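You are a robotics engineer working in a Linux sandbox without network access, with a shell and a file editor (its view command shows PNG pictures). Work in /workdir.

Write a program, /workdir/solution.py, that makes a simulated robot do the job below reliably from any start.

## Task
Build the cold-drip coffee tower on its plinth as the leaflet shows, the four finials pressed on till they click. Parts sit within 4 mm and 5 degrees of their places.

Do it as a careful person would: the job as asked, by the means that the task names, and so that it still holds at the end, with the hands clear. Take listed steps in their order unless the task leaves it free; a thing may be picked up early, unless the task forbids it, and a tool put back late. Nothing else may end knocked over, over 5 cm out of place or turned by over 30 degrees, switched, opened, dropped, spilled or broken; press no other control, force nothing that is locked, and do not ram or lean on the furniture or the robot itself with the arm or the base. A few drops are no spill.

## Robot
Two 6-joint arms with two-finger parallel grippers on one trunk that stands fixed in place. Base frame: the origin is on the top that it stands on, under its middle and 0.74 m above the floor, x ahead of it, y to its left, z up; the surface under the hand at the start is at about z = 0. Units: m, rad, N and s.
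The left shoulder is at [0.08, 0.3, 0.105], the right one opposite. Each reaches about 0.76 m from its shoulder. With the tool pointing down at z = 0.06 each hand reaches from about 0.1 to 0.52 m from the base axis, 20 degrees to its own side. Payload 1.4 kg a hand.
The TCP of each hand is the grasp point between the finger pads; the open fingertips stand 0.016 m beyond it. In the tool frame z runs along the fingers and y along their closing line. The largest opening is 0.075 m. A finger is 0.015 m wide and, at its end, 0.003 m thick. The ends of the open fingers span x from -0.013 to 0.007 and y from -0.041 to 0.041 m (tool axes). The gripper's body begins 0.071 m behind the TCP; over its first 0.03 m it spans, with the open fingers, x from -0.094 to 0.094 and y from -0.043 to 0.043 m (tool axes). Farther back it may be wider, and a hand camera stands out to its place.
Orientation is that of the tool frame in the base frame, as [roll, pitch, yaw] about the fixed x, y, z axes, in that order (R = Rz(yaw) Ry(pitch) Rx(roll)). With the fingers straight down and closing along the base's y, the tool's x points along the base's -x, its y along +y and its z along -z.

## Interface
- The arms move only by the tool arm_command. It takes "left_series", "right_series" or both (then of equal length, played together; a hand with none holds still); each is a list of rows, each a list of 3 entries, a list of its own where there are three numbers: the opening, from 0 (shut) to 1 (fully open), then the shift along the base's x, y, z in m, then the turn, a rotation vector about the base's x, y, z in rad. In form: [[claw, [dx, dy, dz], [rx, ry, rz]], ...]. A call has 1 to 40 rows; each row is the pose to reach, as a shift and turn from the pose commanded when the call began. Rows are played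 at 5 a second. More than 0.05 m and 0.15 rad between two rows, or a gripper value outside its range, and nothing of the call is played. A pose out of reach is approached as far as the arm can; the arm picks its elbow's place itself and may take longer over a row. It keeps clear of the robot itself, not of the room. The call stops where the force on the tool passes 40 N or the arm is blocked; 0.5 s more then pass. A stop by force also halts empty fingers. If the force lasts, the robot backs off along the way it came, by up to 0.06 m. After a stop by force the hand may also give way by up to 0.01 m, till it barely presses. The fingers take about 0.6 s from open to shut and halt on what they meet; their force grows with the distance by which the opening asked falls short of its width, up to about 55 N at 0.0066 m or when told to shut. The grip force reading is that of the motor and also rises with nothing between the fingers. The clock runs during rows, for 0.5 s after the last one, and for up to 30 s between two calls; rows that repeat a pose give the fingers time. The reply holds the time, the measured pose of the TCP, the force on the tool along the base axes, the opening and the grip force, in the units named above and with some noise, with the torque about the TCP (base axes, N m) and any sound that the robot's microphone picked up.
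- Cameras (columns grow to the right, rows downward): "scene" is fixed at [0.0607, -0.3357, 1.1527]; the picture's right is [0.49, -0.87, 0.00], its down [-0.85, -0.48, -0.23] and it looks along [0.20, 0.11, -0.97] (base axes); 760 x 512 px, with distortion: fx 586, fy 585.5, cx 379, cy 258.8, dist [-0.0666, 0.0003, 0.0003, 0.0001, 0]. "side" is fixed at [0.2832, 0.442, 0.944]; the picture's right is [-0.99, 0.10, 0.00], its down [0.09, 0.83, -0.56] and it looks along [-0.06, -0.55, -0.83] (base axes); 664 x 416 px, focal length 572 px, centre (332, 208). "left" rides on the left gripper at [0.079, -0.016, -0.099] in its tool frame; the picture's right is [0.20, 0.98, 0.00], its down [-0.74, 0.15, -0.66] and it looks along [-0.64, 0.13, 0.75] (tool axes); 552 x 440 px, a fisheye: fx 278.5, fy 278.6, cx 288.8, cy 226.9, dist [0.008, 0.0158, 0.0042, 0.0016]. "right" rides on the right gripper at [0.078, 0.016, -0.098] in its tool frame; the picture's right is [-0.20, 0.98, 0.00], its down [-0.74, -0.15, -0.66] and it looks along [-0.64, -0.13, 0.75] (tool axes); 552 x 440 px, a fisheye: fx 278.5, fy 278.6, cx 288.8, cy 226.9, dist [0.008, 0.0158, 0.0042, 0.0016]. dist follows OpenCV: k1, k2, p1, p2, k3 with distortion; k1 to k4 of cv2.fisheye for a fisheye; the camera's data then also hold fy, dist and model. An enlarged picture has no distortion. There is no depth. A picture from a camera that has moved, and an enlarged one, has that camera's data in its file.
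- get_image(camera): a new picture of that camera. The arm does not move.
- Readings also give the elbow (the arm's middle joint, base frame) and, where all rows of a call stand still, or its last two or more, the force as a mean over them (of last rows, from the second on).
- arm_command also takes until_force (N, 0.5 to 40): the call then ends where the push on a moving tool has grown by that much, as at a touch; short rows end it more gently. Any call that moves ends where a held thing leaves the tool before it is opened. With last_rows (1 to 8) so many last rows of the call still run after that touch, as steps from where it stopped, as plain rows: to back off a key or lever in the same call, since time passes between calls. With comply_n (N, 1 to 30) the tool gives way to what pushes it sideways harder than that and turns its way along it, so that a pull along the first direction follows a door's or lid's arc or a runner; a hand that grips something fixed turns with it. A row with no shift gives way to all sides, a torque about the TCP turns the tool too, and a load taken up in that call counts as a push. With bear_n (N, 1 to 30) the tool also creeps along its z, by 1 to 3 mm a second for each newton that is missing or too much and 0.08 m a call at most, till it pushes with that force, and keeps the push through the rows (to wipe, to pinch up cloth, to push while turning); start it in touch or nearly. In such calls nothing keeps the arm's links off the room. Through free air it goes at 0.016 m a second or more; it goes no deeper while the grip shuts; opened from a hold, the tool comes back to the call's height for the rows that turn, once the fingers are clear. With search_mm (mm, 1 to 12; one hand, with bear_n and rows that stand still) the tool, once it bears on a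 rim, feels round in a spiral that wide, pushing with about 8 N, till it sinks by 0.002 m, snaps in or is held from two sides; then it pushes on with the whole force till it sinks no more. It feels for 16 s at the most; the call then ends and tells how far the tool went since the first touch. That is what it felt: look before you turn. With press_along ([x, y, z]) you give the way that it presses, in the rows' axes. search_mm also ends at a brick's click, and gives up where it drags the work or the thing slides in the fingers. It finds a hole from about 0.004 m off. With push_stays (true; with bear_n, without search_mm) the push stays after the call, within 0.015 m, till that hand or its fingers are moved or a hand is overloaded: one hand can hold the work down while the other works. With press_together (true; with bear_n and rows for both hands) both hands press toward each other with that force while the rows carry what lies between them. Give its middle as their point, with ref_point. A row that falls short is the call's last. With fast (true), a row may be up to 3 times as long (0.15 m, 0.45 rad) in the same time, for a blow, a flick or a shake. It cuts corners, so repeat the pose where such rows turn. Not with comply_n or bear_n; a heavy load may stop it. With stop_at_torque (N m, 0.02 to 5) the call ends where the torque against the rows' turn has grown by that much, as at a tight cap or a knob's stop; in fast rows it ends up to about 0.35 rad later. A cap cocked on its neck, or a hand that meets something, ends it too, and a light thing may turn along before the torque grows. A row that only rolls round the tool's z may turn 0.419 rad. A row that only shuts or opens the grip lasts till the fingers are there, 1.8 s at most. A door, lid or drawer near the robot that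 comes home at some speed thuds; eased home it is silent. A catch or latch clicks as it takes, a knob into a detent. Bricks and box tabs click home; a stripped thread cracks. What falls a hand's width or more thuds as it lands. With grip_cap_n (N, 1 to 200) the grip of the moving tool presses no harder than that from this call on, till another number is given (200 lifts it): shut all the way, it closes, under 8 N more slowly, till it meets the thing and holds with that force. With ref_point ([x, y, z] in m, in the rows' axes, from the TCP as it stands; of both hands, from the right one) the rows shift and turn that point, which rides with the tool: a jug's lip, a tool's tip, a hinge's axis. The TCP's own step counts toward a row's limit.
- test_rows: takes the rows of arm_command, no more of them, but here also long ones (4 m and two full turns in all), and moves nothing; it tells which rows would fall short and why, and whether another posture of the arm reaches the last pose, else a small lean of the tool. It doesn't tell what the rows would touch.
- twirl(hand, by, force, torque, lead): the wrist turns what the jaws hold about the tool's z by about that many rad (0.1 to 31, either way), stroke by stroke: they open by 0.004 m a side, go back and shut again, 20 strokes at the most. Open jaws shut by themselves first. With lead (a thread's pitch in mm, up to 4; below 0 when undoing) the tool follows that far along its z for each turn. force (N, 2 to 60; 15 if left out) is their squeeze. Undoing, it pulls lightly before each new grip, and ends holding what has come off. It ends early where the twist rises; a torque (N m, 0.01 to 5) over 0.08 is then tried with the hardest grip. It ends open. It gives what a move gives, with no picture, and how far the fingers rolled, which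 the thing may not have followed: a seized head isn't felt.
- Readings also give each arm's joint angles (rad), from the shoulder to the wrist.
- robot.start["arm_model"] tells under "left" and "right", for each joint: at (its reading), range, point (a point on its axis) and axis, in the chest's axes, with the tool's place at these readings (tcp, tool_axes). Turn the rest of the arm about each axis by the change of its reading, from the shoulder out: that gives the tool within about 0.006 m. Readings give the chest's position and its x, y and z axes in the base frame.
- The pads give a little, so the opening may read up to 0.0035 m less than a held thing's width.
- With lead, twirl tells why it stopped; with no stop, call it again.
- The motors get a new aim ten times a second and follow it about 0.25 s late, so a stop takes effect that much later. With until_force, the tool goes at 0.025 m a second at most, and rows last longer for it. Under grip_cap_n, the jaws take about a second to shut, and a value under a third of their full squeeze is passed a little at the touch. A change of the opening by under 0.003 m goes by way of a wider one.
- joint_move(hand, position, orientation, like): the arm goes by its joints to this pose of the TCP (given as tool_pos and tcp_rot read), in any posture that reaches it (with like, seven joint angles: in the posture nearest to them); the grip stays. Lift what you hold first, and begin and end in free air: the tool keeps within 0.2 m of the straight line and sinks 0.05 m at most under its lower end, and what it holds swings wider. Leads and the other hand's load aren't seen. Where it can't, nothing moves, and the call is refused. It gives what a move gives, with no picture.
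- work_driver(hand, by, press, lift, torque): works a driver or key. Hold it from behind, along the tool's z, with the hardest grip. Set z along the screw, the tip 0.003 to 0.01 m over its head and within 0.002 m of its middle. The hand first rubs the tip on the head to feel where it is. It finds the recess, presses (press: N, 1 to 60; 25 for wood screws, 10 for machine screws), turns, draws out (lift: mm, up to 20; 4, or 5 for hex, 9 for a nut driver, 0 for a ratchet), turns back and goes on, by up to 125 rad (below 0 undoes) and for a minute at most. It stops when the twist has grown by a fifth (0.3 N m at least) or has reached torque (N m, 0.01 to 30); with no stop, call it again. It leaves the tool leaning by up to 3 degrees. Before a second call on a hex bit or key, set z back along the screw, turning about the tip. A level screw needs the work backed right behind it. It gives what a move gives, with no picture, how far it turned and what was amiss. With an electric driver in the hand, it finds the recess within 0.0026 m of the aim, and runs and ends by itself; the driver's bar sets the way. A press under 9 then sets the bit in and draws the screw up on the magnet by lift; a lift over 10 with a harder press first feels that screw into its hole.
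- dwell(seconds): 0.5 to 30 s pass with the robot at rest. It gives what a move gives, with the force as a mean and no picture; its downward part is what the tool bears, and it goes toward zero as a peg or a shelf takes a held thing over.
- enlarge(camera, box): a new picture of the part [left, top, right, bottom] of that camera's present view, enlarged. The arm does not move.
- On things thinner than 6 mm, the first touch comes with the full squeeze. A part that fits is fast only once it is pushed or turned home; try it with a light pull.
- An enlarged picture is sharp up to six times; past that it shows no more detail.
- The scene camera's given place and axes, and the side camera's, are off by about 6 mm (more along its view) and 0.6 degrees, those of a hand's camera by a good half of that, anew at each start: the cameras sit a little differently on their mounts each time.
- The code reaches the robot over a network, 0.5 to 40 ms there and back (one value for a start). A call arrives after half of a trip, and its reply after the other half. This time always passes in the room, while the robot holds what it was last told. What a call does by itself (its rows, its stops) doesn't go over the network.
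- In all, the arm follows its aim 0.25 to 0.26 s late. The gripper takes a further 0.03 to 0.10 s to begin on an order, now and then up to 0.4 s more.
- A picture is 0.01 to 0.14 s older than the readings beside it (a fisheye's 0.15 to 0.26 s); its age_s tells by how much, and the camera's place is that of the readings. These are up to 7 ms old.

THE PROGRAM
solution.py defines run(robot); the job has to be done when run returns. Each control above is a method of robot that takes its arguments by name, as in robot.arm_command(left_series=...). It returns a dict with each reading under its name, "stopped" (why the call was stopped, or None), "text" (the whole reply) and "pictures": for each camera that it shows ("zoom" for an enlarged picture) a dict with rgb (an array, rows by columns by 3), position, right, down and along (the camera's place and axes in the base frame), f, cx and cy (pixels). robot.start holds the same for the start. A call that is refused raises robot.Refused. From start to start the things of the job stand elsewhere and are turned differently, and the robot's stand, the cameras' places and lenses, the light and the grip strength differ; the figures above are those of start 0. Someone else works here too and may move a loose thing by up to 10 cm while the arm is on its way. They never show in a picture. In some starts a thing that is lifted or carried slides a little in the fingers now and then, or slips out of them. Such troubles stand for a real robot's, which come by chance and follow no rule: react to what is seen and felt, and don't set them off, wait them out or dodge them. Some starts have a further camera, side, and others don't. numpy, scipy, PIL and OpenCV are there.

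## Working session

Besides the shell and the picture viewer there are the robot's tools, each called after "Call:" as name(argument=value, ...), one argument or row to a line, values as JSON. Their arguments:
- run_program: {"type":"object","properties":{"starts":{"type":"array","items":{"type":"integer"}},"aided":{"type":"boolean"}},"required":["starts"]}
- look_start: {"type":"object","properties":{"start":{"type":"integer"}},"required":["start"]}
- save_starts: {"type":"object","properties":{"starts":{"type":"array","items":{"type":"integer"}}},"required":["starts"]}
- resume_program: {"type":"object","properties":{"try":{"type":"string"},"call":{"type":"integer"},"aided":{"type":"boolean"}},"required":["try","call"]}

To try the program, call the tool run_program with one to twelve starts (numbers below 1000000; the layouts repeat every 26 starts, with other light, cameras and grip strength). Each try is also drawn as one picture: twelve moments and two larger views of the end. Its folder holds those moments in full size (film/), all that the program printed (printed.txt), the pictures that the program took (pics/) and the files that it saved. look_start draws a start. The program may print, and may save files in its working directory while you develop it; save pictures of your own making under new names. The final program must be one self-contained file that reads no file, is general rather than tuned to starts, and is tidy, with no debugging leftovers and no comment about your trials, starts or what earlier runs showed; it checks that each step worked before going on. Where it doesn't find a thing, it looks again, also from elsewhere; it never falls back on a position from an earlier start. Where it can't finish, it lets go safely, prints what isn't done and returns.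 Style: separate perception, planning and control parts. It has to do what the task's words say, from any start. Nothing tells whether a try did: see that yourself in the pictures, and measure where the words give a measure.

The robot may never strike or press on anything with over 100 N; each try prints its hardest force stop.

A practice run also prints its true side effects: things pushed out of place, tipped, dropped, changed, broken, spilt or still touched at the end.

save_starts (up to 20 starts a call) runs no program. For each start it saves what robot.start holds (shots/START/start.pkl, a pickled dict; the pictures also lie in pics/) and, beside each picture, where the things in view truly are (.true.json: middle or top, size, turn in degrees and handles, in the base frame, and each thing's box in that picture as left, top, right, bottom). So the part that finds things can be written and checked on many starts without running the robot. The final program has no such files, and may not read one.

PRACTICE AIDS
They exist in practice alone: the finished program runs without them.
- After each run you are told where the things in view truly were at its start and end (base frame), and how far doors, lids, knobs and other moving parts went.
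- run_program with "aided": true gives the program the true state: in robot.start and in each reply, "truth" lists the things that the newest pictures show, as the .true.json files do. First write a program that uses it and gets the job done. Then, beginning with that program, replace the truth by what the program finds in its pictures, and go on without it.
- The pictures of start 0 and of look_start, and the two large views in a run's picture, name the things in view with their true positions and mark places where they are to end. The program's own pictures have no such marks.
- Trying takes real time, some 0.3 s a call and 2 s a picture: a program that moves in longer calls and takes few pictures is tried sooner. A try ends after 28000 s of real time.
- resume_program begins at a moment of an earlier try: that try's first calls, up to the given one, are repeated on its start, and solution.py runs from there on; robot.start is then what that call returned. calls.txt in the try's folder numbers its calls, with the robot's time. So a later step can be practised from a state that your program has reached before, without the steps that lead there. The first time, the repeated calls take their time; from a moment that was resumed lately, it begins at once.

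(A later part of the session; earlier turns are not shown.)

```bash
cd /workdir; ls; wc -l src/*.py solution.py
```

```text
__pycache__
ana.py
build.sh
dev.py
e1.py
e2.py
e3.py
e4.py
e5.py
e6.py
e7.py
e8.py
ed.py
f1.py
f2.py
f3.py
f4.py
f5.py
f6.py
f7.py
f8.py
g1.py
g10.py
g11.py
g12.py
g13.py
g14.py
g15.py
g2.py
g3.py
g4.py
g5.py
g6.py
g7.py
g8.py
g9.py
h1.py
h2.py
h3.py
h4.py
h5.py
k0.py
lag.py
mont.py
pics
rec.py
runs
rv.py
shapefit.py
shots
show.py
solution.py
src
start0
v
xlib.py
    10 src/00_head.py
   101 src/10_geom.py
   179 src/20_solids.py
    97 src/25_parts.py
   165 src/30_view.py
   109 src/35_build.py
   137 src/40_belief.py
    64 src/42_spot.py
   148 src/44_world.py
    85 src/46_find.py
   174 src/50_plan.py
    69 src/55_steps.py
   122 src/60_arm.py
   209 src/70_hand.py
   113 src/80_job.py
  1939 solution.py
  3721 total
```

```bash
cd /workdir; cat src/00_head.py src/10_geom.py src/20_solids.py src/25_parts.py
```

```text
"""Builds the cold-drip coffee tower on its plinth, step by step as the leaflet shows."""

import itertools
from dataclasses import dataclass, replace

import cv2
import numpy as np
from scipy.linalg import block_diag
from scipy.spatial import ConvexHull
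from scipy.spatial.transform import Rotation
# ---------------------------------------------------------------- geometry

UP = np.array([0.0, 0.0, 1.0])


def rot_x(a):
    c, s = np.cos(a), np.sin(a)
    return np.array([[1, 0, 0], [0, c, -s], [0, s, c]])


def rot_y(a):
    c, s = np.cos(a), np.sin(a)
    return np.array([[c, 0, s], [0, 1, 0], [-s, 0, c]])


def rot_z(a):
    c, s = np.cos(a), np.sin(a)
    return np.array([[c, -s, 0], [s, c, 0], [0, 0, 1]])


def frame(rot=None, pos=None):
    m = np.eye(4)
    if rot is not None:
        m[:3, :3] = rot
    if pos is not None:
        m[:3, 3] = pos
    return m


def spin(angle):
    return frame(rot_z(angle))


def skew(v):
    """The matrix of the cross product with v."""
    return np.array([[0, -v[2], v[1]], [v[2], 0, -v[0]], [-v[1], v[0], 0]])


def carried(lever):
    """How a step of a frame shows at a point that lies lever away from its origin."""
    return np.block([[np.eye(3), -skew(lever)], [np.zeros((3, 3)), np.eye(3)]])


def variances(*deviations):
    return np.diag(np.square(np.concatenate([np.atleast_1d(d) for d in deviations])))


def shift(x, y, z):
    return frame(pos=(x, y, z))


def inverse(m):
    return frame(m[:3, :3].T, -m[:3, :3].T @ m[:3, 3])


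def apply(m, points):
    return np.asarray(points, float) @ m[:3, :3].T + m[:3, 3]


def apply_each(frames, point):
    return frames[..., :3, :3] @ np.asarray(point, float) + frames[..., :3, 3]


def unit(v):
    return v / np.maximum(np.linalg.norm(v, axis=-1, keepdims=True), 1e-12)


def turn(rotvec):
    return cv2.Rodrigues(np.asarray(rotvec, float))[0]


def rotvec(rot):
    return Rotation.from_matrix(rot).as_rotvec()


def moved(m, step):
    """The frame m shifted by step[:3] and turned about its own origin by step[3:], in its parent's axes."""
    return frame(turn(step[3:]) @ m[:3, :3], m[:3, 3] + step[:3])


def step_between(a, b):
    """The step for which moved(a, step) is b."""
    return np.r_[b[:3, 3] - a[:3, 3], rotvec(b[:3, :3] @ a[:3, :3].T)]


def yaw_of(m):
    return np.arctan2(m[1, 0], m[0, 0])


def lean_of(m):
    return np.arccos(np.clip(m[2, 2], -1, 1))


def wrap(angle, period=2 * np.pi):
    return (angle + period / 2) % period - period / 2


def aligning(a, b):
    """The least rotation that takes the direction a to the direction b."""
    axis = np.cross(a, b)
    return turn(unit(axis) * np.arctan2(np.linalg.norm(axis), np.dot(a, b)))
# ---------------------------------------------------------------- solids and their outlines

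class Lathe:
    """A solid of revolution about z. The profile lists (radius, height) in mm, with the material to its left."""

    def __init__(self, profile, at=(0, 0), clear=False, plain=()):
        self.profile = np.array(profile, float) / 1000
        self.at = np.array([at[0], at[1], 0]) / 1000
        self.clear = clear
        self.plain = plain
        self.run = np.diff(self.profile, axis=0)
        self.normal = unit(self.run[:, ::-1] * [1, -1])

    def outline(self, eye):
        """Points and tangents of the creases and the silhouette as seen from eye, and which of them face it."""
        eye = eye - self.at
        found = [self._crease(i, eye) for i in range(1, len(self.profile) - 1)
                 if i not in self.plain and self.normal[i - 1] @ self.normal[i] < 0.85]
        found += [self._silhouette(i, eye) for i in range(len(self.run)) if abs(self.normal[i, 0]) > 0.1]
        points, tangents, facing = (np.concatenate(x) for x in zip(*found))
        return points + self.at, tangents, facing

    def _crease(self, i, eye):
        radius, height = self.profile[i]
        radial = circle(24 if radius < 0.006 else 40 if radius < 0.012 else 80)
        points = radius * radial + height * UP
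        faces = [np.sum((n[0] * radial + n[1] * UP) * unit(eye - points), axis=1) > 0.02
                 for n in self.normal[i - 1:i + 1]]
        convex = self.run[i - 1, 0] * self.run[i, 1] > self.run[i - 1, 1] * self.run[i, 0]
        return points, np.cross(UP, radial), faces[0] | faces[1] if convex or self.clear else faces[0] & faces[1]

    def _silhouette(self, i, eye):
        (nr, nz), count = self.normal[i], max(1, int(np.hypot(*self.run[i]) / 0.0015))
        radius, height = (self.profile[i] + np.outer((np.arange(count) + 0.5) / count, self.run[i])).T
        cosine = (nr * radius[0] + nz * (height[0] - eye[2])) / (nr * max(np.hypot(eye[0], eye[1]), 1e-6))
        sides = np.arctan2(eye[1], eye[0]) + np.array([1, -1]) * np.arccos(np.clip(cosine, -1, 1))
        radial = np.repeat(np.c_[np.cos(sides), np.sin(sides), [0, 0]], count, axis=0)
        points = np.tile(radius, 2)[:, None] * radial + np.tile(height, 2)[:, None] * UP
        tangents = unit(np.cross(nr * radial + nz * UP, eye - points))
        return points, tangents, np.full(2 * count, abs(cosine) < 1 and nr > 0)

    def hides(self, points, eye):
        if self.clear:
            return np.zeros(len(points), bool)
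        start, ray = sight_lines(points - self.at, eye - self.at)
        (r0, z0), (dr, dz) = self.profile[:-1].T[:, :, None], self.run.T[:, :, None]
        dz = np.where(np.abs(dz) < 1e-6, 1e-6, dz)
        base, slope = r0 + dr / dz * (start[:, 2] - z0), dr / dz * ray[:, 2]
        a = np.sum(ray[:, :2] ** 2, axis=1) - slope ** 2
        b = np.sum(start[:, :2] * ray[:, :2], axis=1) - base * slope
        c = np.sum(start[:, :2] ** 2, axis=1) - base ** 2
        with np.errstate(invalid="ignore", divide="ignore"):
            t = (-b + np.array([1, -1])[:, None, None] * np.sqrt(b * b - a * c)) / a
            along = (start[:, 2] + t * ray[:, 2] - z0) / dz
            return np.any((t > 0) & (t < 1) & (along > 0) & (along < 1), axis=(0, 1))


class Ring:
    """A level circle drawn on glass: the border of a band or, with a thickness, both sides of a bead."""

    def __init__(self, radius, height, thickness=0.0):
        self.radius, self.height, self.thickness = radius / 1000, height / 1000, thickness / 1000

    def outline(self, eye):
        radial = circle(64)
        points, tangents = self.radius * radial + self.height * UP, np.cross(UP, radial)
        if self.thickness:
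            aside = unit(np.cross(tangents, eye - points)) * self.thickness / 2
            points, tangents = np.r_[points + aside, points - aside], np.r_[tangents, tangents]
        return points, tangents, np.ones(len(points), bool)

    def hides(self, points, eye):
        return np.zeros(len(points), bool)


class Slab:
    """A board with rounded corners and through holes (x, y, radius), all in mm."""

    def __init__(self, length, width, bottom, top, corner=0.0, holes=()):
        self.half = np.array([length, width]) / 2000
        self.levels = np.array([bottom, top]) / 1000
        self.holes = np.array(holes, float).reshape(-1, 3) / 1000
        rim, outward = [], []
        for k in range(4):
            out, along = rot_z(k * np.pi / 2)[:, :2].T
            depth, reach = np.abs(np.array([out[:2], along[:2]])) @ (self.half - corner / 1000)
            offsets = np.linspace(-1, 1, int(reach / 0.001) + 2)[1:-1] * reach
            bend = np.linspace(0, np.pi / 2, int(corner) + 2)[1:-1]
            fan = np.outer(np.cos(bend), out) + np.outer(np.sin(bend), along)
            rim += [(depth + corner / 1000) * out + np.outer(offsets, along),
                    depth * out + reach * along + fan * corner / 1000]
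            outward += [np.tile(out, (len(offsets), 1)), fan]
        for x, y, radius in self.holes:
            radial = circle(24 if radius < 0.006 else 56)
            rim.append([x, y, 0] + radius * radial)
            outward.append(-radial)
        self.rim, self.outward = np.concatenate(rim), np.concatenate(outward)

    def outline(self, eye):
        wall = np.sum(self.outward * (eye - self.rim), axis=1) > 0
        points = np.r_[self.rim + self.levels[0] * UP, self.rim + self.levels[1] * UP]
        facing = np.r_[wall | (eye[2] < self.levels[0]), wall | (eye[2] > self.levels[1])]
        return points, np.tile(np.cross(UP, self.outward), (2, 1)), facing

    def hides(self, points, eye):
        start, ray = sight_lines(points, eye)
        ray = np.where(np.abs(ray) < 1e-9, 1e-9, ray)
        lower, upper = np.r_[-self.half, self.levels[0]], np.r_[self.half, self.levels[1]]
        t = np.sort([(lower - start) / ray, (upper - start) / ray], axis=0)
        enter, leave = np.maximum(t[0].max(axis=1), 0), np.minimum(t[1].min(axis=1), 1)
        hidden = leave > enter
        for x, y, radius in self.holes:
            ends = [np.linalg.norm((start + s[:, None] * ray)[:, :2] - [x, y], axis=1) for s in (enter, leave)]
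            hidden &= np.maximum(*ends) > radius
        return hidden


class Hull:
    """The convex hull of some corners in mm. Its outline is its silhouette."""

    def __init__(self, corners):
        hull = ConvexHull(np.array(corners, float) / 1000)
        self.planes, self.edges = hull.equations, []
        for face, others in enumerate(hull.neighbors):
            for other in others[others > face]:
                self.edges.append((face, other, *hull.points[np.intersect1d(*hull.simplices[[face, other]])]))

    def outline(self, eye):
        front, points, tangents = self.planes @ np.r_[eye, 1] > 0, [], []
        for face, other, a, b in self.edges:
            if front[face] != front[other]:
                count = int(np.linalg.norm(b - a) / 0.0007) + 1
                points.append(a + np.outer((np.arange(count) + 0.5) / count, b - a))
                tangents.append(np.tile(unit(b - a), (count, 1)))
        points = np.concatenate(points)
        return points, np.concatenate(tangents), np.ones(len(points), bool)

    def hides(self, points, eye):
        start, ray = sight_lines(points, eye)
        gap, rate = start @ self.planes[:, :3].T + self.planes[:, 3], ray @ self.planes[:, :3].T
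        t = -gap / np.where(np.abs(rate) < 1e-9, 1e-9, rate)
        return np.where(rate > -1e-9, t, 1).min(axis=1).clip(max=1) > np.where(rate < 0, t, 0).max(axis=1).clip(0)


class Balls:
    """Balls in metres that only serve to hide other things."""

    def __init__(self, centres, radii):
        self.centres, self.radii = centres, radii

    def hides(self, points, eye):
        ray, offsets = (eye - points)[:, None], self.centres - points[:, None]
        along = np.clip(np.sum(offsets * ray, axis=2) / np.sum(ray ** 2, axis=2), 0, 1)
        return np.any(np.linalg.norm(offsets - along[..., None] * ray, axis=2) < self.radii, axis=1)


def circle(count):
    angles = (np.arange(count) + 0.5) * 2 * np.pi / count
    return np.c_[np.cos(angles), np.sin(angles), np.zeros(count)]


def sight_lines(points, eye):
    """Segments (start, vector) to the eye that begin just clear of the points' own surface."""
    start = points + unit(eye - points) * 0.0012
    return start, eye - start


def dome(radius, height, first, last, count):
    """Profile points on a sphere about the given height, between two latitudes in degrees."""
    return [(radius * np.cos(a), height + radius * np.sin(a)) for a in np.radians(np.linspace(first, last, count))]


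def shape_of(*solids):
    """A shape is a list of solids, each with its own frame."""
    return [(solid, np.eye(4)) for solid in solids]


def placed(shape, pose):
    return [(solid, pose @ place) for solid, place in shape]
# ---------------------------------------------------------------- the kit

@dataclass(eq=False)
class Kind:
    """A kind of thing, in mm about the middle of its foot.

    blocks: its bulk as upright prisms (half length, half width, corner radius, bore radius, bottom, top).
    patch: how it looks from above (colour, height, half length, half width, corner radius).
    grip: the height of the fingertips' ends on it, and its width there. weight and squeeze are in N.
    """
    name: str
    shape: list
    blocks: list
    patch: tuple = ()
    grip: tuple = (0, 0)
    weight: float = 0.3
    squeeze: float = 200.0
    round: bool = True

    def __post_init__(self):
        self.blocks, self.grip = np.array(self.blocks, float) / 1000, np.array(self.grip, float) / 1000
        self.height = self.blocks[:, 5].max()
        self.radius = (np.hypot(self.blocks[:, 0], self.blocks[:, 1]) + self.blocks[:, 2]).max()


def pin(bottom, top):
    """Profile of a chamfered brass pin."""
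    return [(3.9, bottom), (3.9, top - 1.5), (2.45, top), (0, top)]


def drum(radius, bottom, top, bore=0):
    return 0, 0, radius, bore, bottom, top


def corners_of(blocks):
    """Corners of the boxes round some blocks."""
    return np.array([(x * (half_x + corner), y * (half_y + corner), z) for half_x, half_y, corner, _, *levels in blocks
                     for x, y, z in itertools.product((-1, 1), (-1, 1), levels)])


def block_distances(points, things):
    """Distance from each point to the nearest of some things, each given by its pose and its blocks."""
    backs = np.float32([back for pose, blocks in things for back in [inverse(pose)] * len(blocks)])
    half_x, half_y, corner, bore, bottom, top = np.float32(np.concatenate([blocks for _, blocks in things])).T
    x, y, z = (np.float32(points) @ backs[:, k, :3].T + backs[:, k, 3] for k in range(3))
    side = np.hypot(np.maximum(np.abs(x) - half_x, 0), np.maximum(np.abs(y) - half_y, 0)) - corner
    side, end = np.maximum(side, np.where(bore > 0, bore - np.hypot(x, y), -1)), np.maximum(bottom - z, z - top)
    return np.where((side > 0) & (end > 0), np.hypot(side, end), np.maximum(side, end)).min(axis=-1)


PINS = [(x, y) for x in (-52, 52) for y in (-18, 18)]
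RACK_PINS = [(x, y) for y in (-27, 27) for x in (-103, -51, 1, 53)]
RACK_CUP = (105, 0)
SPIGOT = Lathe([(5.25, 0), (13.6, 0), (14.95, 1.3), (14.95, 15.9), (5.25, 15.9), (5.25, 0)])

PLINTH = Kind("plinth", shape_of(
    Slab(169.9, 95.9, 1.5, 18.5), Lathe([(31.1, 20), (33, 20), (33, 25.9), (31.1, 25.9), (31.1, 20), (33, 20)]),
    *[Lathe([(0, 20), (3.9, 20), (3.9, 29.5), (2.75, 30.9), (0, 30.9)], at) for at in PINS]),
    [(84, 47, 1, 0, 0, 20), (52, 18, 4, 0, 20, 31), drum(33, 20, 26)], ("dark wood", 18, 82, 45, 2), round=False)
RACK = Kind("rack", shape_of(Slab(249.8, 89.8, 0, 8.4), Lathe([(0, 8.4), (10.8, 8.4), (10.8, 22.8), (0, 22.8)], RACK_CUP)),
            [(124, 44, 1, 0, 0, 9), (104, 27, 11, 0, 9, 24)], ("light wood", 9, 122, 42, 2), round=False)
LEG = Kind("wooden leg", shape_of(Lathe([(0, 0), (8.25, 0), (8.25, 84)] + pin(84, 105))),
           [drum(8.5, 0, 84), drum(4, 84, 105)], grip=(64, 17))
POST = Kind("brass post", shape_of(Lathe([(0, 0), (6.9, 0), (6.9, 78)] + pin(78, 98))),
            [drum(7, 0, 78), drum(4, 78, 98)], grip=(58, 14), weight=0.7)
SHELF = Kind("shelf", shape_of(Slab(131.8, 57.6, 0.15, 9.85, 8, [(0, 0, 15.5)] + [(x, y, 4.55) for x, y in PINS])),
             [(58, 21, 8, 15.5, 0, 10)], ("dark wood", 9, 57, 20, 8), (2, 58), round=False)
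CARAFE = Kind("carafe", shape_of(
    Lathe([(0, 0), (28.45, 0), (28.45, 45.2), (22, 62), (0, 62)], clear=True, plain=(2, 3)),
    Ring(21.7, 61, 2.05), Ring(28.55, 28.4), Ring(28.55, 42.7)),
    [drum(28.5, 0, 54), drum(23, 54, 62)], ("glass", 32, 0, 0, 28), (24, 57), squeeze=30)
CYLINDER = Kind("coffee cylinder", shape_of(
    SPIGOT, Lathe([(0, 15.9), (23.95, 15.9), (23.95, 66), (0, 66)], clear=True, plain=(2,)),
    Ring(22.35, 65, 2.05), Ring(24.2, 49.2, 0.7)),
    [drum(15, 0, 16), drum(24, 16, 66, 21)], ("glass", 38, 0, 0, 24), (42, 48), squeeze=30)
FLASK = Kind("water flask", shape_of(
    SPIGOT, Lathe([(0, 15.9), (28.45, 15.9), (28.45, 72), (0, 72)], clear=True, plain=(2,)),
    Ring(26.85, 71, 2.05), *[Ring(28.65, z, 0.75) for z in (31.5, 43.3, 55.1)]),
    [drum(15, 0, 16), drum(28.5, 16, 72, 25.5)], ("glass", 42, 0, 0, 28), (48, 57), squeeze=30)
FILTER = Kind("drip filter", shape_of(
    Lathe([(0, 0), (17.3, 0), (19.45, 2.7), (19.45, 9), (3, 9), (3, 46.7), (5.95, 46.7), (5.95, 58.4), (4.5, 60),
           (0, 60)])),
    [drum(19.5, 0, 9), drum(6, 9, 60)], ("white", 8, 0, 0, 18), (47, 12))
NEEDLE = Kind("valve needle", shape_of(Lathe([(0, 0), (3.9, 0), (3.9, 13.5), (9, 13.5), (9, 16.5)] + pin(16.5, 94))),
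              [drum(9, 13, 17), drum(4, 0, 94)], grip=(76, 8))
LID = Kind("lid", shape_of(
    Lathe([(4.8, 0), (23.9, 0), (23.9, 5.8), (29, 5.8), (29, 9.9), (11, 9.9), (11, 24), (4.8, 24), (4.8, 0)])),
    [drum(29, 0, 10), drum(11, 10, 24)], ("dark wood", 10, 0, 0, 28), (12.5, 22))
FINIAL = Kind("finial", shape_of(Lathe([(0, 0), (7.6, 0)] + dome(9.5, 14.8, -37, 90, 12), plain=(2,))),
              [drum(9.5, 0, 24.3)], ("brass", 14, 0, 0, 8), (8, 19))
LEAFLET = Kind("leaflet", [(Slab(298, 430, -0.1, 0.1), frame(rot_y(-np.pi / 2), (0, 0, 0.149)))],
               [(3, 215, 2, 0, 0, 298)], round=False)
LEAFLET_LEAN = 0.535

STOCK = {PLINTH: 1, RACK: 1, SHELF: 2, CARAFE: 1, CYLINDER: 1, FLASK: 1, FILTER: 1, LID: 1, FINIAL: 4}
ON_RACK = [(LEG if y < 0 else POST, shift(x / 1000, y / 1000, 0.009)) for x, y in RACK_PINS] + [
    (NEEDLE, shift(RACK_CUP[0] / 1000, RACK_CUP[1] / 1000, 0.0098))]
```

```bash
cd /workdir; cat src/30_view.py src/35_build.py src/40_belief.py
```

```text
# ---------------------------------------------------------------- perception: pictures and outline fitting

class View:
    """One picture with its lens. Points are given in the camera's own frame."""

    DIRECTIONS = 12

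    def __init__(self, picture):
        self.rgb = np.ascontiguousarray(picture["rgb"], np.uint8)
        self.size = np.array(self.rgb.shape[1::-1])
        self.focal = np.array([picture["f"], picture.get("fy", picture["f"])], float)
        self.centre = np.array([picture["cx"], picture["cy"]], float) - 0.5
        self.model, self.dist = picture.get("model"), picture.get("dist")
        u, _, v = np.linalg.svd(np.array([picture["right"], picture["down"], picture["along"]], float).T)
        self.told_pose = frame(u @ v, picture["position"])
        self.image = cv2.GaussianBlur(np.sqrt(self.rgb.astype(np.float32) / 255 + 0.02), (0, 0), 0.7)
        self._responses = {}

    def project(self, points):
        points = np.atleast_2d(points)
        if self.model == "fisheye":
            radius = np.maximum(np.hypot(points[:, 0], points[:, 1]), 1e-9)
            angle = np.arctan2(radius, points[:, 2])
            flat = points[:, :2] * (angle * np.polyval(np.r_[self.dist[::-1], 1], angle ** 2) / radius)[:, None]
        else:
            flat = points[:, :2] / np.maximum(points[:, 2:], 1e-3)
            if self.model == "radial":
                k1, k2, p1, p2, k3 = self.dist
                (x, y), r2 = flat.T, np.minimum(np.sum(flat ** 2, axis=1), 3.0)
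                flat = flat * np.polyval([k3, k2, k1, 1], r2)[:, None]
                flat += np.c_[2 * p1 * x * y + p2 * (r2 + 2 * x * x), p1 * (r2 + 2 * y * y) + 2 * p2 * x * y]
        return flat * self.focal + self.centre

    def slopes(self, points):
        """How the pixels change with the points: an array of 2 by 3 matrices."""
        pixels = self.project(points)
        return np.stack([self.project(points + d) - pixels for d in np.eye(3) * 1e-5], axis=2) / 1e-5

    def inside(self, pixels, margin=0):
        return np.all((pixels >= margin) & (pixels <= self.size - 1 - margin), axis=-1)

    def sample(self, image, pixels):
        pixels = np.asarray(pixels, np.float32)
        return cv2.remap(image, pixels[..., 0], pixels[..., 1], cv2.INTER_LINEAR, borderMode=cv2.BORDER_REPLICATE)

    def responses(self, spread):
        """For each edge direction, a map of how near a clear edge of that direction is (0 to 1)."""
        if not self._responses:
            gx, gy = (cv2.Sobel(self.image, cv2.CV_32F, *order, scale=0.125) for order in ((1, 0), (0, 1)))
            xx, xy, yy = (cv2.GaussianBlur(np.sum(a * b, axis=2), (0, 0), 0.6) for a, b in ((gx, gx), (gx, gy), (gy, gy)))
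            angle, strength = 0.5 * np.arctan2(2 * xy, xx - yy), np.sqrt(np.hypot(xx - yy, 2 * xy))
            self.noise = max(float(np.median(strength)), 0.001)
            clear = np.clip((strength - 2 * self.noise) / (5 * self.noise + 0.012), 0, 1)
            self._responses[0] = [clear * np.clip(1.3 - 2.6 * np.abs(np.sin(angle - k * np.pi / self.DIRECTIONS)), 0, 1)
                                  for k in range(self.DIRECTIONS)]
        if spread not in self._responses:
            disc = cv2.getStructuringElement(cv2.MORPH_ELLIPSE, (2 * (spread // 2) + 1,) * 2)
            maps = [cv2.GaussianBlur(cv2.dilate(m.astype(np.float32), disc), (0, 0), 0.5 * spread)
                    for m in self._responses[0]]
            self._responses[spread] = np.pad(maps, ((0, 0), (1, 1), (1, 1)))
        return self._responses[spread]

    def support(self, pixels, normals, spread):
        """Edge response under each outline point; pixels may hold many placings of the outline."""
        direction = np.rint(np.arctan2(normals[:, 1], normals[:, 0]) / np.pi * self.DIRECTIONS).astype(int)
        index = np.clip(pixels + 1.5, 0, self.size + 1).astype(int)
        return self.responses(spread)[direction % self.DIRECTIONS, index[..., 1], index[..., 0]]

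    def nearest_edges(self, pixels, normals, reach):
        """Distance along each normal to the likeliest edge within reach, and how clear that edge is."""
        offsets = np.arange(-np.ceil(reach) - 2, np.ceil(reach) + 2.1, 0.5)
        line = pixels[:, None] + offsets[:, None] * normals[:, None]
        along = normals[:, None, ::-1] * [1, -1]
        profile = sum(self.sample(self.image, line + k * along) for k in (-1.5, 0, 1.5)) / 3
        strength = np.linalg.norm(profile[:, 2:] - profile[:, :-2], axis=2)
        before, peak, after = strength[:, :-2], strength[:, 1:-1], strength[:, 2:]
        offsets = offsets[2:-2]
        clear = np.clip((peak - 1.5 * self.noise) / (4 * self.noise + 0.008), 0, 1) * ((peak >= before) & (peak > after))
        best = np.argmax(clear * np.sqrt(peak) * np.exp(-2 * (offsets / reach) ** 2), axis=1)
        before, peak, after, clear = (x[np.arange(len(best)), best] for x in (before, peak, after, clear))
        return offsets[best] + 0.25 * (before - after) / np.minimum(before - 2 * peak + after, -1e-9), clear


@dataclass
class Outline:
    """The visible edges of a shape in one view, and how they move with a step of the shape's pose."""
    points: np.ndarray
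    pixels: np.ndarray
    normals: np.ndarray
    motion: np.ndarray


def outline_of(view, shape, pose, occluders=()):
    """Outline of a shape whose pose is given in the camera's frame, as are those of the solids that may hide it."""
    points, tangents = [], []
    for solid, place in placed(shape, pose):
        p, t, facing = solid.outline(inverse(place)[:3, 3])
        points.append(apply(place, p[facing]))
        tangents.append(t[facing] @ place[:3, :3].T)
    points, tangents = np.concatenate(points), np.concatenate(tangents)
    keep = view.inside(view.project(points), 3) & (points[:, 2] > 0.02)
    for solid, place in placed(shape, pose) + list(occluders):
        back = inverse(place)
        keep[keep] = ~solid.hides(apply(back, points[keep]), back[:3, 3])
    points, slopes = points[keep], view.slopes(points[keep])
    normals = unit(np.einsum("nij,nj->ni", slopes, tangents[keep]))[:, ::-1] * [1, -1]
    motion = np.concatenate([slopes, np.cross((points - pose[:3, 3])[:, None], slopes)], axis=2)
    return Outline(points, view.project(points), normals, motion)


@dataclass
class Fit:
    """A fitted pose in the camera's frame, what the picture alone tells of it, and the share of edges found."""
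    pose: np.ndarray
    information: np.ndarray
    pull: np.ndarray
    quality: float
    points: np.ndarray


def search_pose(view, shape, pose, covariance, occluders=()):
    """The pose within the prior whose outline lies best on the picture's edges, by a narrowing random search."""
    random = np.random.default_rng(0)
    values, vectors = np.linalg.eigh(covariance)
    root = vectors * np.sqrt(np.maximum(values, 1e-14))
    best, scatter, count = np.zeros((1, 6)), np.eye(6), 3000
    for _ in range(6):
        line = outline_of(view, shape, moved(pose, root @ best[0]), occluders)
        if len(line.points) < 12:
            break
        some = random.permutation(len(line.points))[:220]
        motion = (line.motion[some] @ root).astype(np.float32)
        blur = np.sqrt(np.mean(np.sum((motion @ scatter) ** 2, axis=2)))
        spread = int(2 ** np.clip(np.round(np.log2(max(blur, 1) / 2.5)), 0, 4))
        trials = np.r_[best, best[random.integers(len(best), size=count)] + random.normal(size=(count, 6)) @ scatter.T]
        pixels = line.pixels[some].astype(np.float32) + np.einsum(
            "nij,kj->kni", motion, (trials - best[0]).astype(np.float32), optimize=True)
        scores = view.support(pixels, line.normals[some], spread).mean(axis=1) - 0.002 * np.sum(trials ** 2, axis=1)
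        best = trials[np.argsort(-scores)[:40]]
        if blur < 2.0:
            break
        stiffness = np.einsum("nij,nik->jk", motion, motion) / len(motion) / (0.45 * blur) ** 2
        scatter, count = np.linalg.cholesky(np.linalg.inv(stiffness + 1.5 * np.eye(6))), 1500
    return moved(pose, root @ best[0])


def fit_pose(view, shape, pose, covariance, occluders=()):
    """Fits the shape to the picture, given a prior pose and the covariance of a step from it."""
    prior, stiffness = pose, np.linalg.inv(covariance + 1e-12 * np.eye(6))
    view.responses(1)
    pose = search_pose(view, shape, prior, covariance, occluders)
    for reach in (5.0, 4.0, 3.0, 2.0, 2.0):
        line = outline_of(view, shape, pose, occluders)
        if len(line.points) < 12:
            return Fit(prior, np.zeros((6, 6)), np.zeros(6), 0.0, line.points)
        gaps, clear = view.nearest_edges(line.pixels, line.normals, reach)
        rows, off, step = np.einsum("ni,nij->nj", line.normals, line.motion), step_between(prior, pose), np.zeros(6)
        for _ in range(4):
            weights = clear * np.clip(1 - ((gaps - rows @ step) / reach) ** 2, 0, 1) ** 2
            weights = weights * min(1.0, 120 / max(weights.sum(), 1))
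            information, pull = rows.T @ (weights[:, None] * rows), rows.T @ (weights * gaps)
            step = np.linalg.solve(information + stiffness, pull - stiffness @ off)
        pose = moved(pose, step)
    found = (np.abs(gaps - rows @ step) < 1.2) * view.support(line.pixels, line.normals, 1).clip(0, 0.4) / 0.4
    return Fit(pose, information, pull - information @ step, float(found.mean()), line.points)
# ---------------------------------------------------------------- the robot's build

SIDES = {"left": 1, "right": -1}
LOWER = np.array([-2.583, -1.536, 0.035, -1.536, -1.536, -2.06])
UPPER = np.array([2.583, 2.06, 3.054, 1.536, 1.536, 2.06])
AXES = np.array([(0, 0, 1), (0, 1, 0), (0, 1, 0), (0, 1, 0), (0, 0, -1), (1, 0, 0)], float)
ZEROS = np.array([0, 0, -np.pi / 2, 0, 0, 0])
LINKS = np.array([(0, 0, 0), (0.02, 0, 0), (0, 0, 0.264), (0.245, 0, 0.06), (0.074, 0, 0), (0, 0, 0)])
TOOL = frame([[0, 0, 1], [0, 1, 0], [-1, 0, 0]], (0.1663, 0, -0.044))
MASSES = np.array([0, 1.0, 1.0, 0.45, 0.4, 0.7])
CENTRES = np.array([(0, 0, 0), (0, 0, 0.13), (0.12, 0, 0.055), (0.05, 0, 0.03), (0, 0, 0), (0.07, 0, 0)])
WIDEST = 0.075

FINGER_END = Hull([(7, 0, 16), (-5, 0, 16), (6.3, 2.6, 15.5), (-4.5, 2.6, 15.5),
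                   (7.5, 0, -10), (-30, 0, -10), (5, 7.4, -10), (-26, 7.4, -10)])
FINGER_ROOT = Hull([(8.5, -0.3, -8), (-29, -0.3, -8), (6, 7.6, -8), (-26, 7.6, -8),
                    (10, -0.3, -56), (-75, -0.3, -56), (6, 29, -46), (-75, 29, -46), (6, 29, -56)])
PALM = Hull(list(itertools.product((-94, 12), (-50, 50), (-52, -80))))
FINGER_BALLS = [(x, y, z, radius) for z, y, radius, xs in (
    (14, 1.3, 2, (-4, 0.5, 5)), (8, 1.9, 2.6, (-10, -3, 4.5)), (0, 2.6, 3.2, (-18, -11, -3, 4)),
    (-10, 3.7, 4.2, (-26, -16, -6, 3.5)), (-22, 7, 7.5, (-33, -22, -10, 1)), (-34, 10, 10.5, (-45, -31, -16, -2)),
    (-50, 14, 14, (-80, -62, -44, -25, -5))) for x in xs]
PALM_BALLS = [(x, y, -68, 17) for x in (-80, -55, -30, -4) for y in (-29, 0, 29)] + [
    (-44, 0, -100, 33), (-44, 0, -130, 33), (-44, 0, -166, 36), (-86, 0, -95, 17)]
CAMERA_BALLS = [(87, 16, -108, 19), (62, 12, -110, 10), (42, 9, -112, 10), (22, 6, -114, 10), (2, 3, -116, 10)]
ARM_BALLS = {1: [(0, 0, 130, 42), (0, 0, 200, 42), (0, 0, 264, 50)],
             2: [(60, 0, 55, 42), (125, 0, 60, 38), (185, 0, 60, 38), (245, 0, 60, 42)],
             3: [(40, 0, 45, 36), (74, 0, 50, 40)]}


def shoulder(hand):
    return np.array([0.06, 0.3 * SIDES[hand], 0.105])


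def told_pose(reply, hand):
    return frame(Rotation.from_euler("xyz", reply[hand + "_tcp_rot"]).as_matrix(), reply[hand + "_tool_pos"])


def link_frames(hand, joints, errors=np.zeros((6, 6))):
    """The frames of the six links and of the tool, for any array of postures."""
    angles = (np.asarray(joints) + ZEROS)[..., None, None]
    chain = [frame(pos=shoulder(hand))]
    for j, axis in enumerate(AXES):
        joint = np.zeros(angles.shape[:-3] + (4, 4)) + np.eye(4)
        angle, cross = angles[..., j, :, :], skew(axis)
        joint[..., :3, :3] += np.sin(angle) * cross + (1 - np.cos(angle)) * (cross @ cross)
        chain.append(chain[-1] @ moved(frame(pos=LINKS[j]), errors[j]) @ joint)
    return np.stack(chain[1:] + [chain[-1] @ TOOL], axis=-3)


def tool_pose(hand, joints):
    return link_frames(hand, joints)[..., 6, :, :]


def joints_for(hand, poses):
    """The elbow-up posture for any array of tool poses; NaN where the arm is too short."""
    wrist = poses @ inverse(TOOL)
    x, y, z = np.moveaxis(wrist[..., :3, 3] - shoulder(hand), -1, 0)
    swing = np.arctan2(y, x)
    c, s = np.cos(swing)[..., None], np.sin(swing)[..., None]
    ahead, aside, up = (c * wrist[..., 0, :3] + s * wrist[..., 1, :3], c * wrist[..., 1, :3] - s * wrist[..., 0, :3],
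                        wrist[..., 2, :3])
    pitch = np.arctan2(-up[..., 0], ahead[..., 0])
    out, rise = np.hypot(x, y) - LINKS[1, 0] - LINKS[4, 0] * np.cos(pitch), z + LINKS[4, 0] * np.sin(pitch)
    upper, fore = np.linalg.norm(LINKS[2:4], axis=1)
    with np.errstate(invalid="ignore"):
        bend = np.arccos((out ** 2 + rise ** 2 - upper ** 2 - fore ** 2) / (2 * upper * fore))
    lean = np.arctan2(out, rise) - np.arctan2(fore * np.sin(bend), upper + fore * np.cos(bend))
    elbow = bend + np.arctan2(LINKS[3, 2], LINKS[3, 0])
    return np.stack([swing, lean, elbow, pitch - lean - elbow + np.pi / 2, -np.arcsin(np.clip(aside[..., 0], -1, 1)),
                     np.arctan2(-aside[..., 2], aside[..., 1])], axis=-1)


def joint_margin(joints):
    return np.nan_to_num(np.minimum(joints - LOWER, UPPER - joints).min(axis=-1), nan=-1)


def joint_slopes(frames, point):
    """The step at a point on the hand for a unit turn of each joint, in columns."""
    axes = np.einsum("jab,jb->ja", frames[:6, :3, :3], AXES)
    return np.r_[np.cross(axes, point - frames[:6, :3, 3]).T, axes.T]


def gravity_torques(frames):
    centres = np.einsum("jab,jb->ja", frames[:6, :3, :3], CENTRES) + frames[:6, :3, 3]
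    return -9.81 * sum(MASSES[k] * joint_slopes(frames, centres[k])[2] * (np.arange(6) <= k) for k in range(6))


def finger_shape(solid, opening):
    return [(solid, np.diag([1.0, side, 1, 1]) @ shift(0, opening / 2, 0)) for side in (1, -1)]


def hand_shape(opening):
    return finger_shape(FINGER_END, opening) + finger_shape(FINGER_ROOT, opening) + shape_of(PALM)


def hand_balls(hand, opening):
    """Balls (x, y, z, radius) that cover the hand, in the tool's frame."""
    finger = np.array(FINGER_BALLS, float) + [0, opening * 500, 0, 0]
    camera = np.array(CAMERA_BALLS) * [1, -SIDES[hand], 1, 1]
    return np.r_[finger, finger * [1, -1, 1, 1], PALM_BALLS, camera] / 1000


def robot_balls(frames, on_tool):
    """Centres and radii of balls that cover the arm and what rides on the tool, for any array of link frames."""
    groups = [(6, on_tool)] + [(link, np.array(balls) / 1000) for link, balls in ARM_BALLS.items()]
    centres = [balls[:, :3] @ np.swapaxes(frames[..., k, :3, :3], -1, -2) + frames[..., k, None, :3, 3]
               for k, balls in groups]
    return np.concatenate(centres, axis=-2), np.concatenate([balls[:, 3] for _, balls in groups])
# ---------------------------------------------------------------- perception: one joint estimate of robot and things

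class Belief:
    """A Kalman filter over the errors of its members. Links are pairs of a member and a Jacobian."""

    def __init__(self):
        self.covariance, self.members = np.zeros((0, 0)), []

    def enrol(self, member, covariance):
        member.index = len(self.covariance) + np.arange(len(covariance))
        self.covariance = block_diag(self.covariance, covariance)
        self.members.append(member)

    def _rows(self, links):
        rows = np.zeros((6, len(self.covariance)))
        for member, slopes in links:
            rows[:, member.index] += slopes
        return rows

    def spread(self, links):
        rows = self._rows(links)
        return rows @ self.covariance @ rows.T

    def rebase(self, index, links, noise):
        """From now on the six errors at index are those that the links give, plus fresh noise."""
        rows = self._rows(links)
        cross = rows @ self.covariance
        self.covariance[index, :], self.covariance[:, index] = cross, cross.T
        self.covariance[np.ix_(index, index)] = cross @ rows.T + noise

    def observe(self, links, information, pull):
        rows = self._rows(links)
        cross = self.covariance @ rows.T
        gain = cross @ np.linalg.inv(np.eye(6) + information @ rows @ cross)
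        self.covariance -= gain @ information @ cross.T
        self.covariance = (self.covariance + self.covariance.T) / 2
        for member in self.members:
            member.nudge(gain[member.index] @ pull)


class Body:
    """A thing with its pose: in the base frame, or in the frame of the camera of the hand that holds it."""

    def __init__(self, belief, kind, pose, covariance):
        self.kind, self.pose, self.holder, self.seated = kind, pose, None, False
        belief.enrol(self, covariance)

    def nudge(self, step):
        self.pose = moved(self.pose, step)


class FixedCamera:
    def __init__(self, belief, name, view):
        self.name, self.lens, self.pose = name, view, view.told_pose
        belief.enrol(self, variances([0.007] * 3, [0.01] * 3))

    def nudge(self, step):
        self.pose = moved(self.pose, step)

    def locate(self, view=None):
        return self.pose, np.eye(6)


class HandCamera:
    """The camera on a hand, with the arm's errors that set its true place apart from the one that is read.

    The errors are: each link's frame, each joint's give under gravity, its play to the side of the load and
    to the side of its last motion, the camera's mount, and a rest that fades as the arm moves.
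    """
    FRAMES, GIVE, PLAY, LAG, MOUNT, REST = (slice(a, b) for a, b in itertools.pairwise((0, 36, 42, 48, 54, 60, 66)))
    REST_SPREAD = variances([0.0008] * 3, [0.004] * 3)

    def __init__(self, belief, hand, view, told_tool):
        self.belief, self.name, self.lens = belief, hand, view
        self.told_mount = inverse(told_tool) @ view.told_pose
        self.errors, self.joints, self.way, self.opening = np.zeros(66), joints_for(hand, told_tool), np.zeros(6), WIDEST
        frames = np.c_[np.full((6, 3), 0.0015), 0.006 + 0.035 * np.abs(AXES)]
        frames[0] = 0.006, 0.006, 0.004, 0.013, 0.013, 0.04
        belief.enrol(self, block_diag(variances(frames.ravel(), [0, 0.003, 0.003, 0.015, 0.015, 0.015], [0.005] * 6,
                                                [0.0025] + [0.001] * 5, [0.003] * 3, [0.007] * 3), self.REST_SPREAD))

    def nudge(self, step):
        self.errors += step

    def track(self, joints, opening):
        """Takes in a new reading."""
        change = joints - self.joints
        self.way = np.clip(self.way + change / 0.003, -1, 1)
        self.joints, self.opening = joints, opening
        self.loosen(np.linalg.norm(change))

    def loosen(self, travel):
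        kept = np.exp(-travel / 0.8)
        slopes = np.eye(66)[self.REST] * kept
        self.errors[self.REST] *= kept
        self.belief.rebase(self.index[self.REST], [(self, slopes)], (1 - kept ** 2) * self.REST_SPREAD)

    @property
    def mount(self):
        return moved(self.told_mount, self.errors[self.MOUNT])

    def _loads(self, joints):
        torques = gravity_torques(link_frames(self.name, joints))
        return np.array([torques, np.tanh(torques / 0.05), self.way])

    def _frames(self, joints):
        give = np.sum(self._loads(joints) * self.errors[self.GIVE.start:self.LAG.stop].reshape(3, 6), axis=0)
        return link_frames(self.name, joints + give, self.errors[self.FRAMES].reshape(6, 6))

    def tool(self, joints=None):
        """The true pose of the tool at these readings."""
        return moved(self._frames(self.joints if joints is None else joints)[6], self.errors[self.REST])

    def shape(self):
        """The hand and the arm in the base frame, as they hide things from other cameras."""
        body = hand_balls(self.name, self.opening)[2 * len(FINGER_BALLS):]
        arm = Balls(*robot_balls(self._frames(self.joints), body + [0, 0, 0, 0.004]))
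        return placed(hand_shape(self.opening), self.tool()) + shape_of(arm)

    def readings_for(self, pose):
        """The joint readings at which the tool truly has this pose."""
        aim = joints = joints_for(self.name, pose)
        for _ in range(4):
            if np.all(np.isfinite(joints)):
                joints = joints + aim - joints_for(self.name, self.tool(joints))
        return joints

    def locate(self, view=None):
        """The camera's pose, at the view's readings if one is given, and how it moves with the errors."""
        joints = self.joints if view is None else joints_for(self.name, view.told_pose @ inverse(self.told_mount))
        frames, tool = self._frames(joints), self.tool(joints)
        pose = tool @ self.mount
        parents = [np.eye(3)] + list(frames[:5, :3, :3])
        columns = [carried(pose[:3, 3] - frames[j, :3, 3]) @ block_diag(parents[j], parents[j]) for j in range(6)]
        columns += [joint_slopes(frames, pose[:3, 3]) * load for load in self._loads(joints)]
        columns += [block_diag(tool[:3, :3], tool[:3, :3]), carried(pose[:3, 3] - tool[:3, 3])]
        return pose, np.concatenate(columns, axis=1)
```

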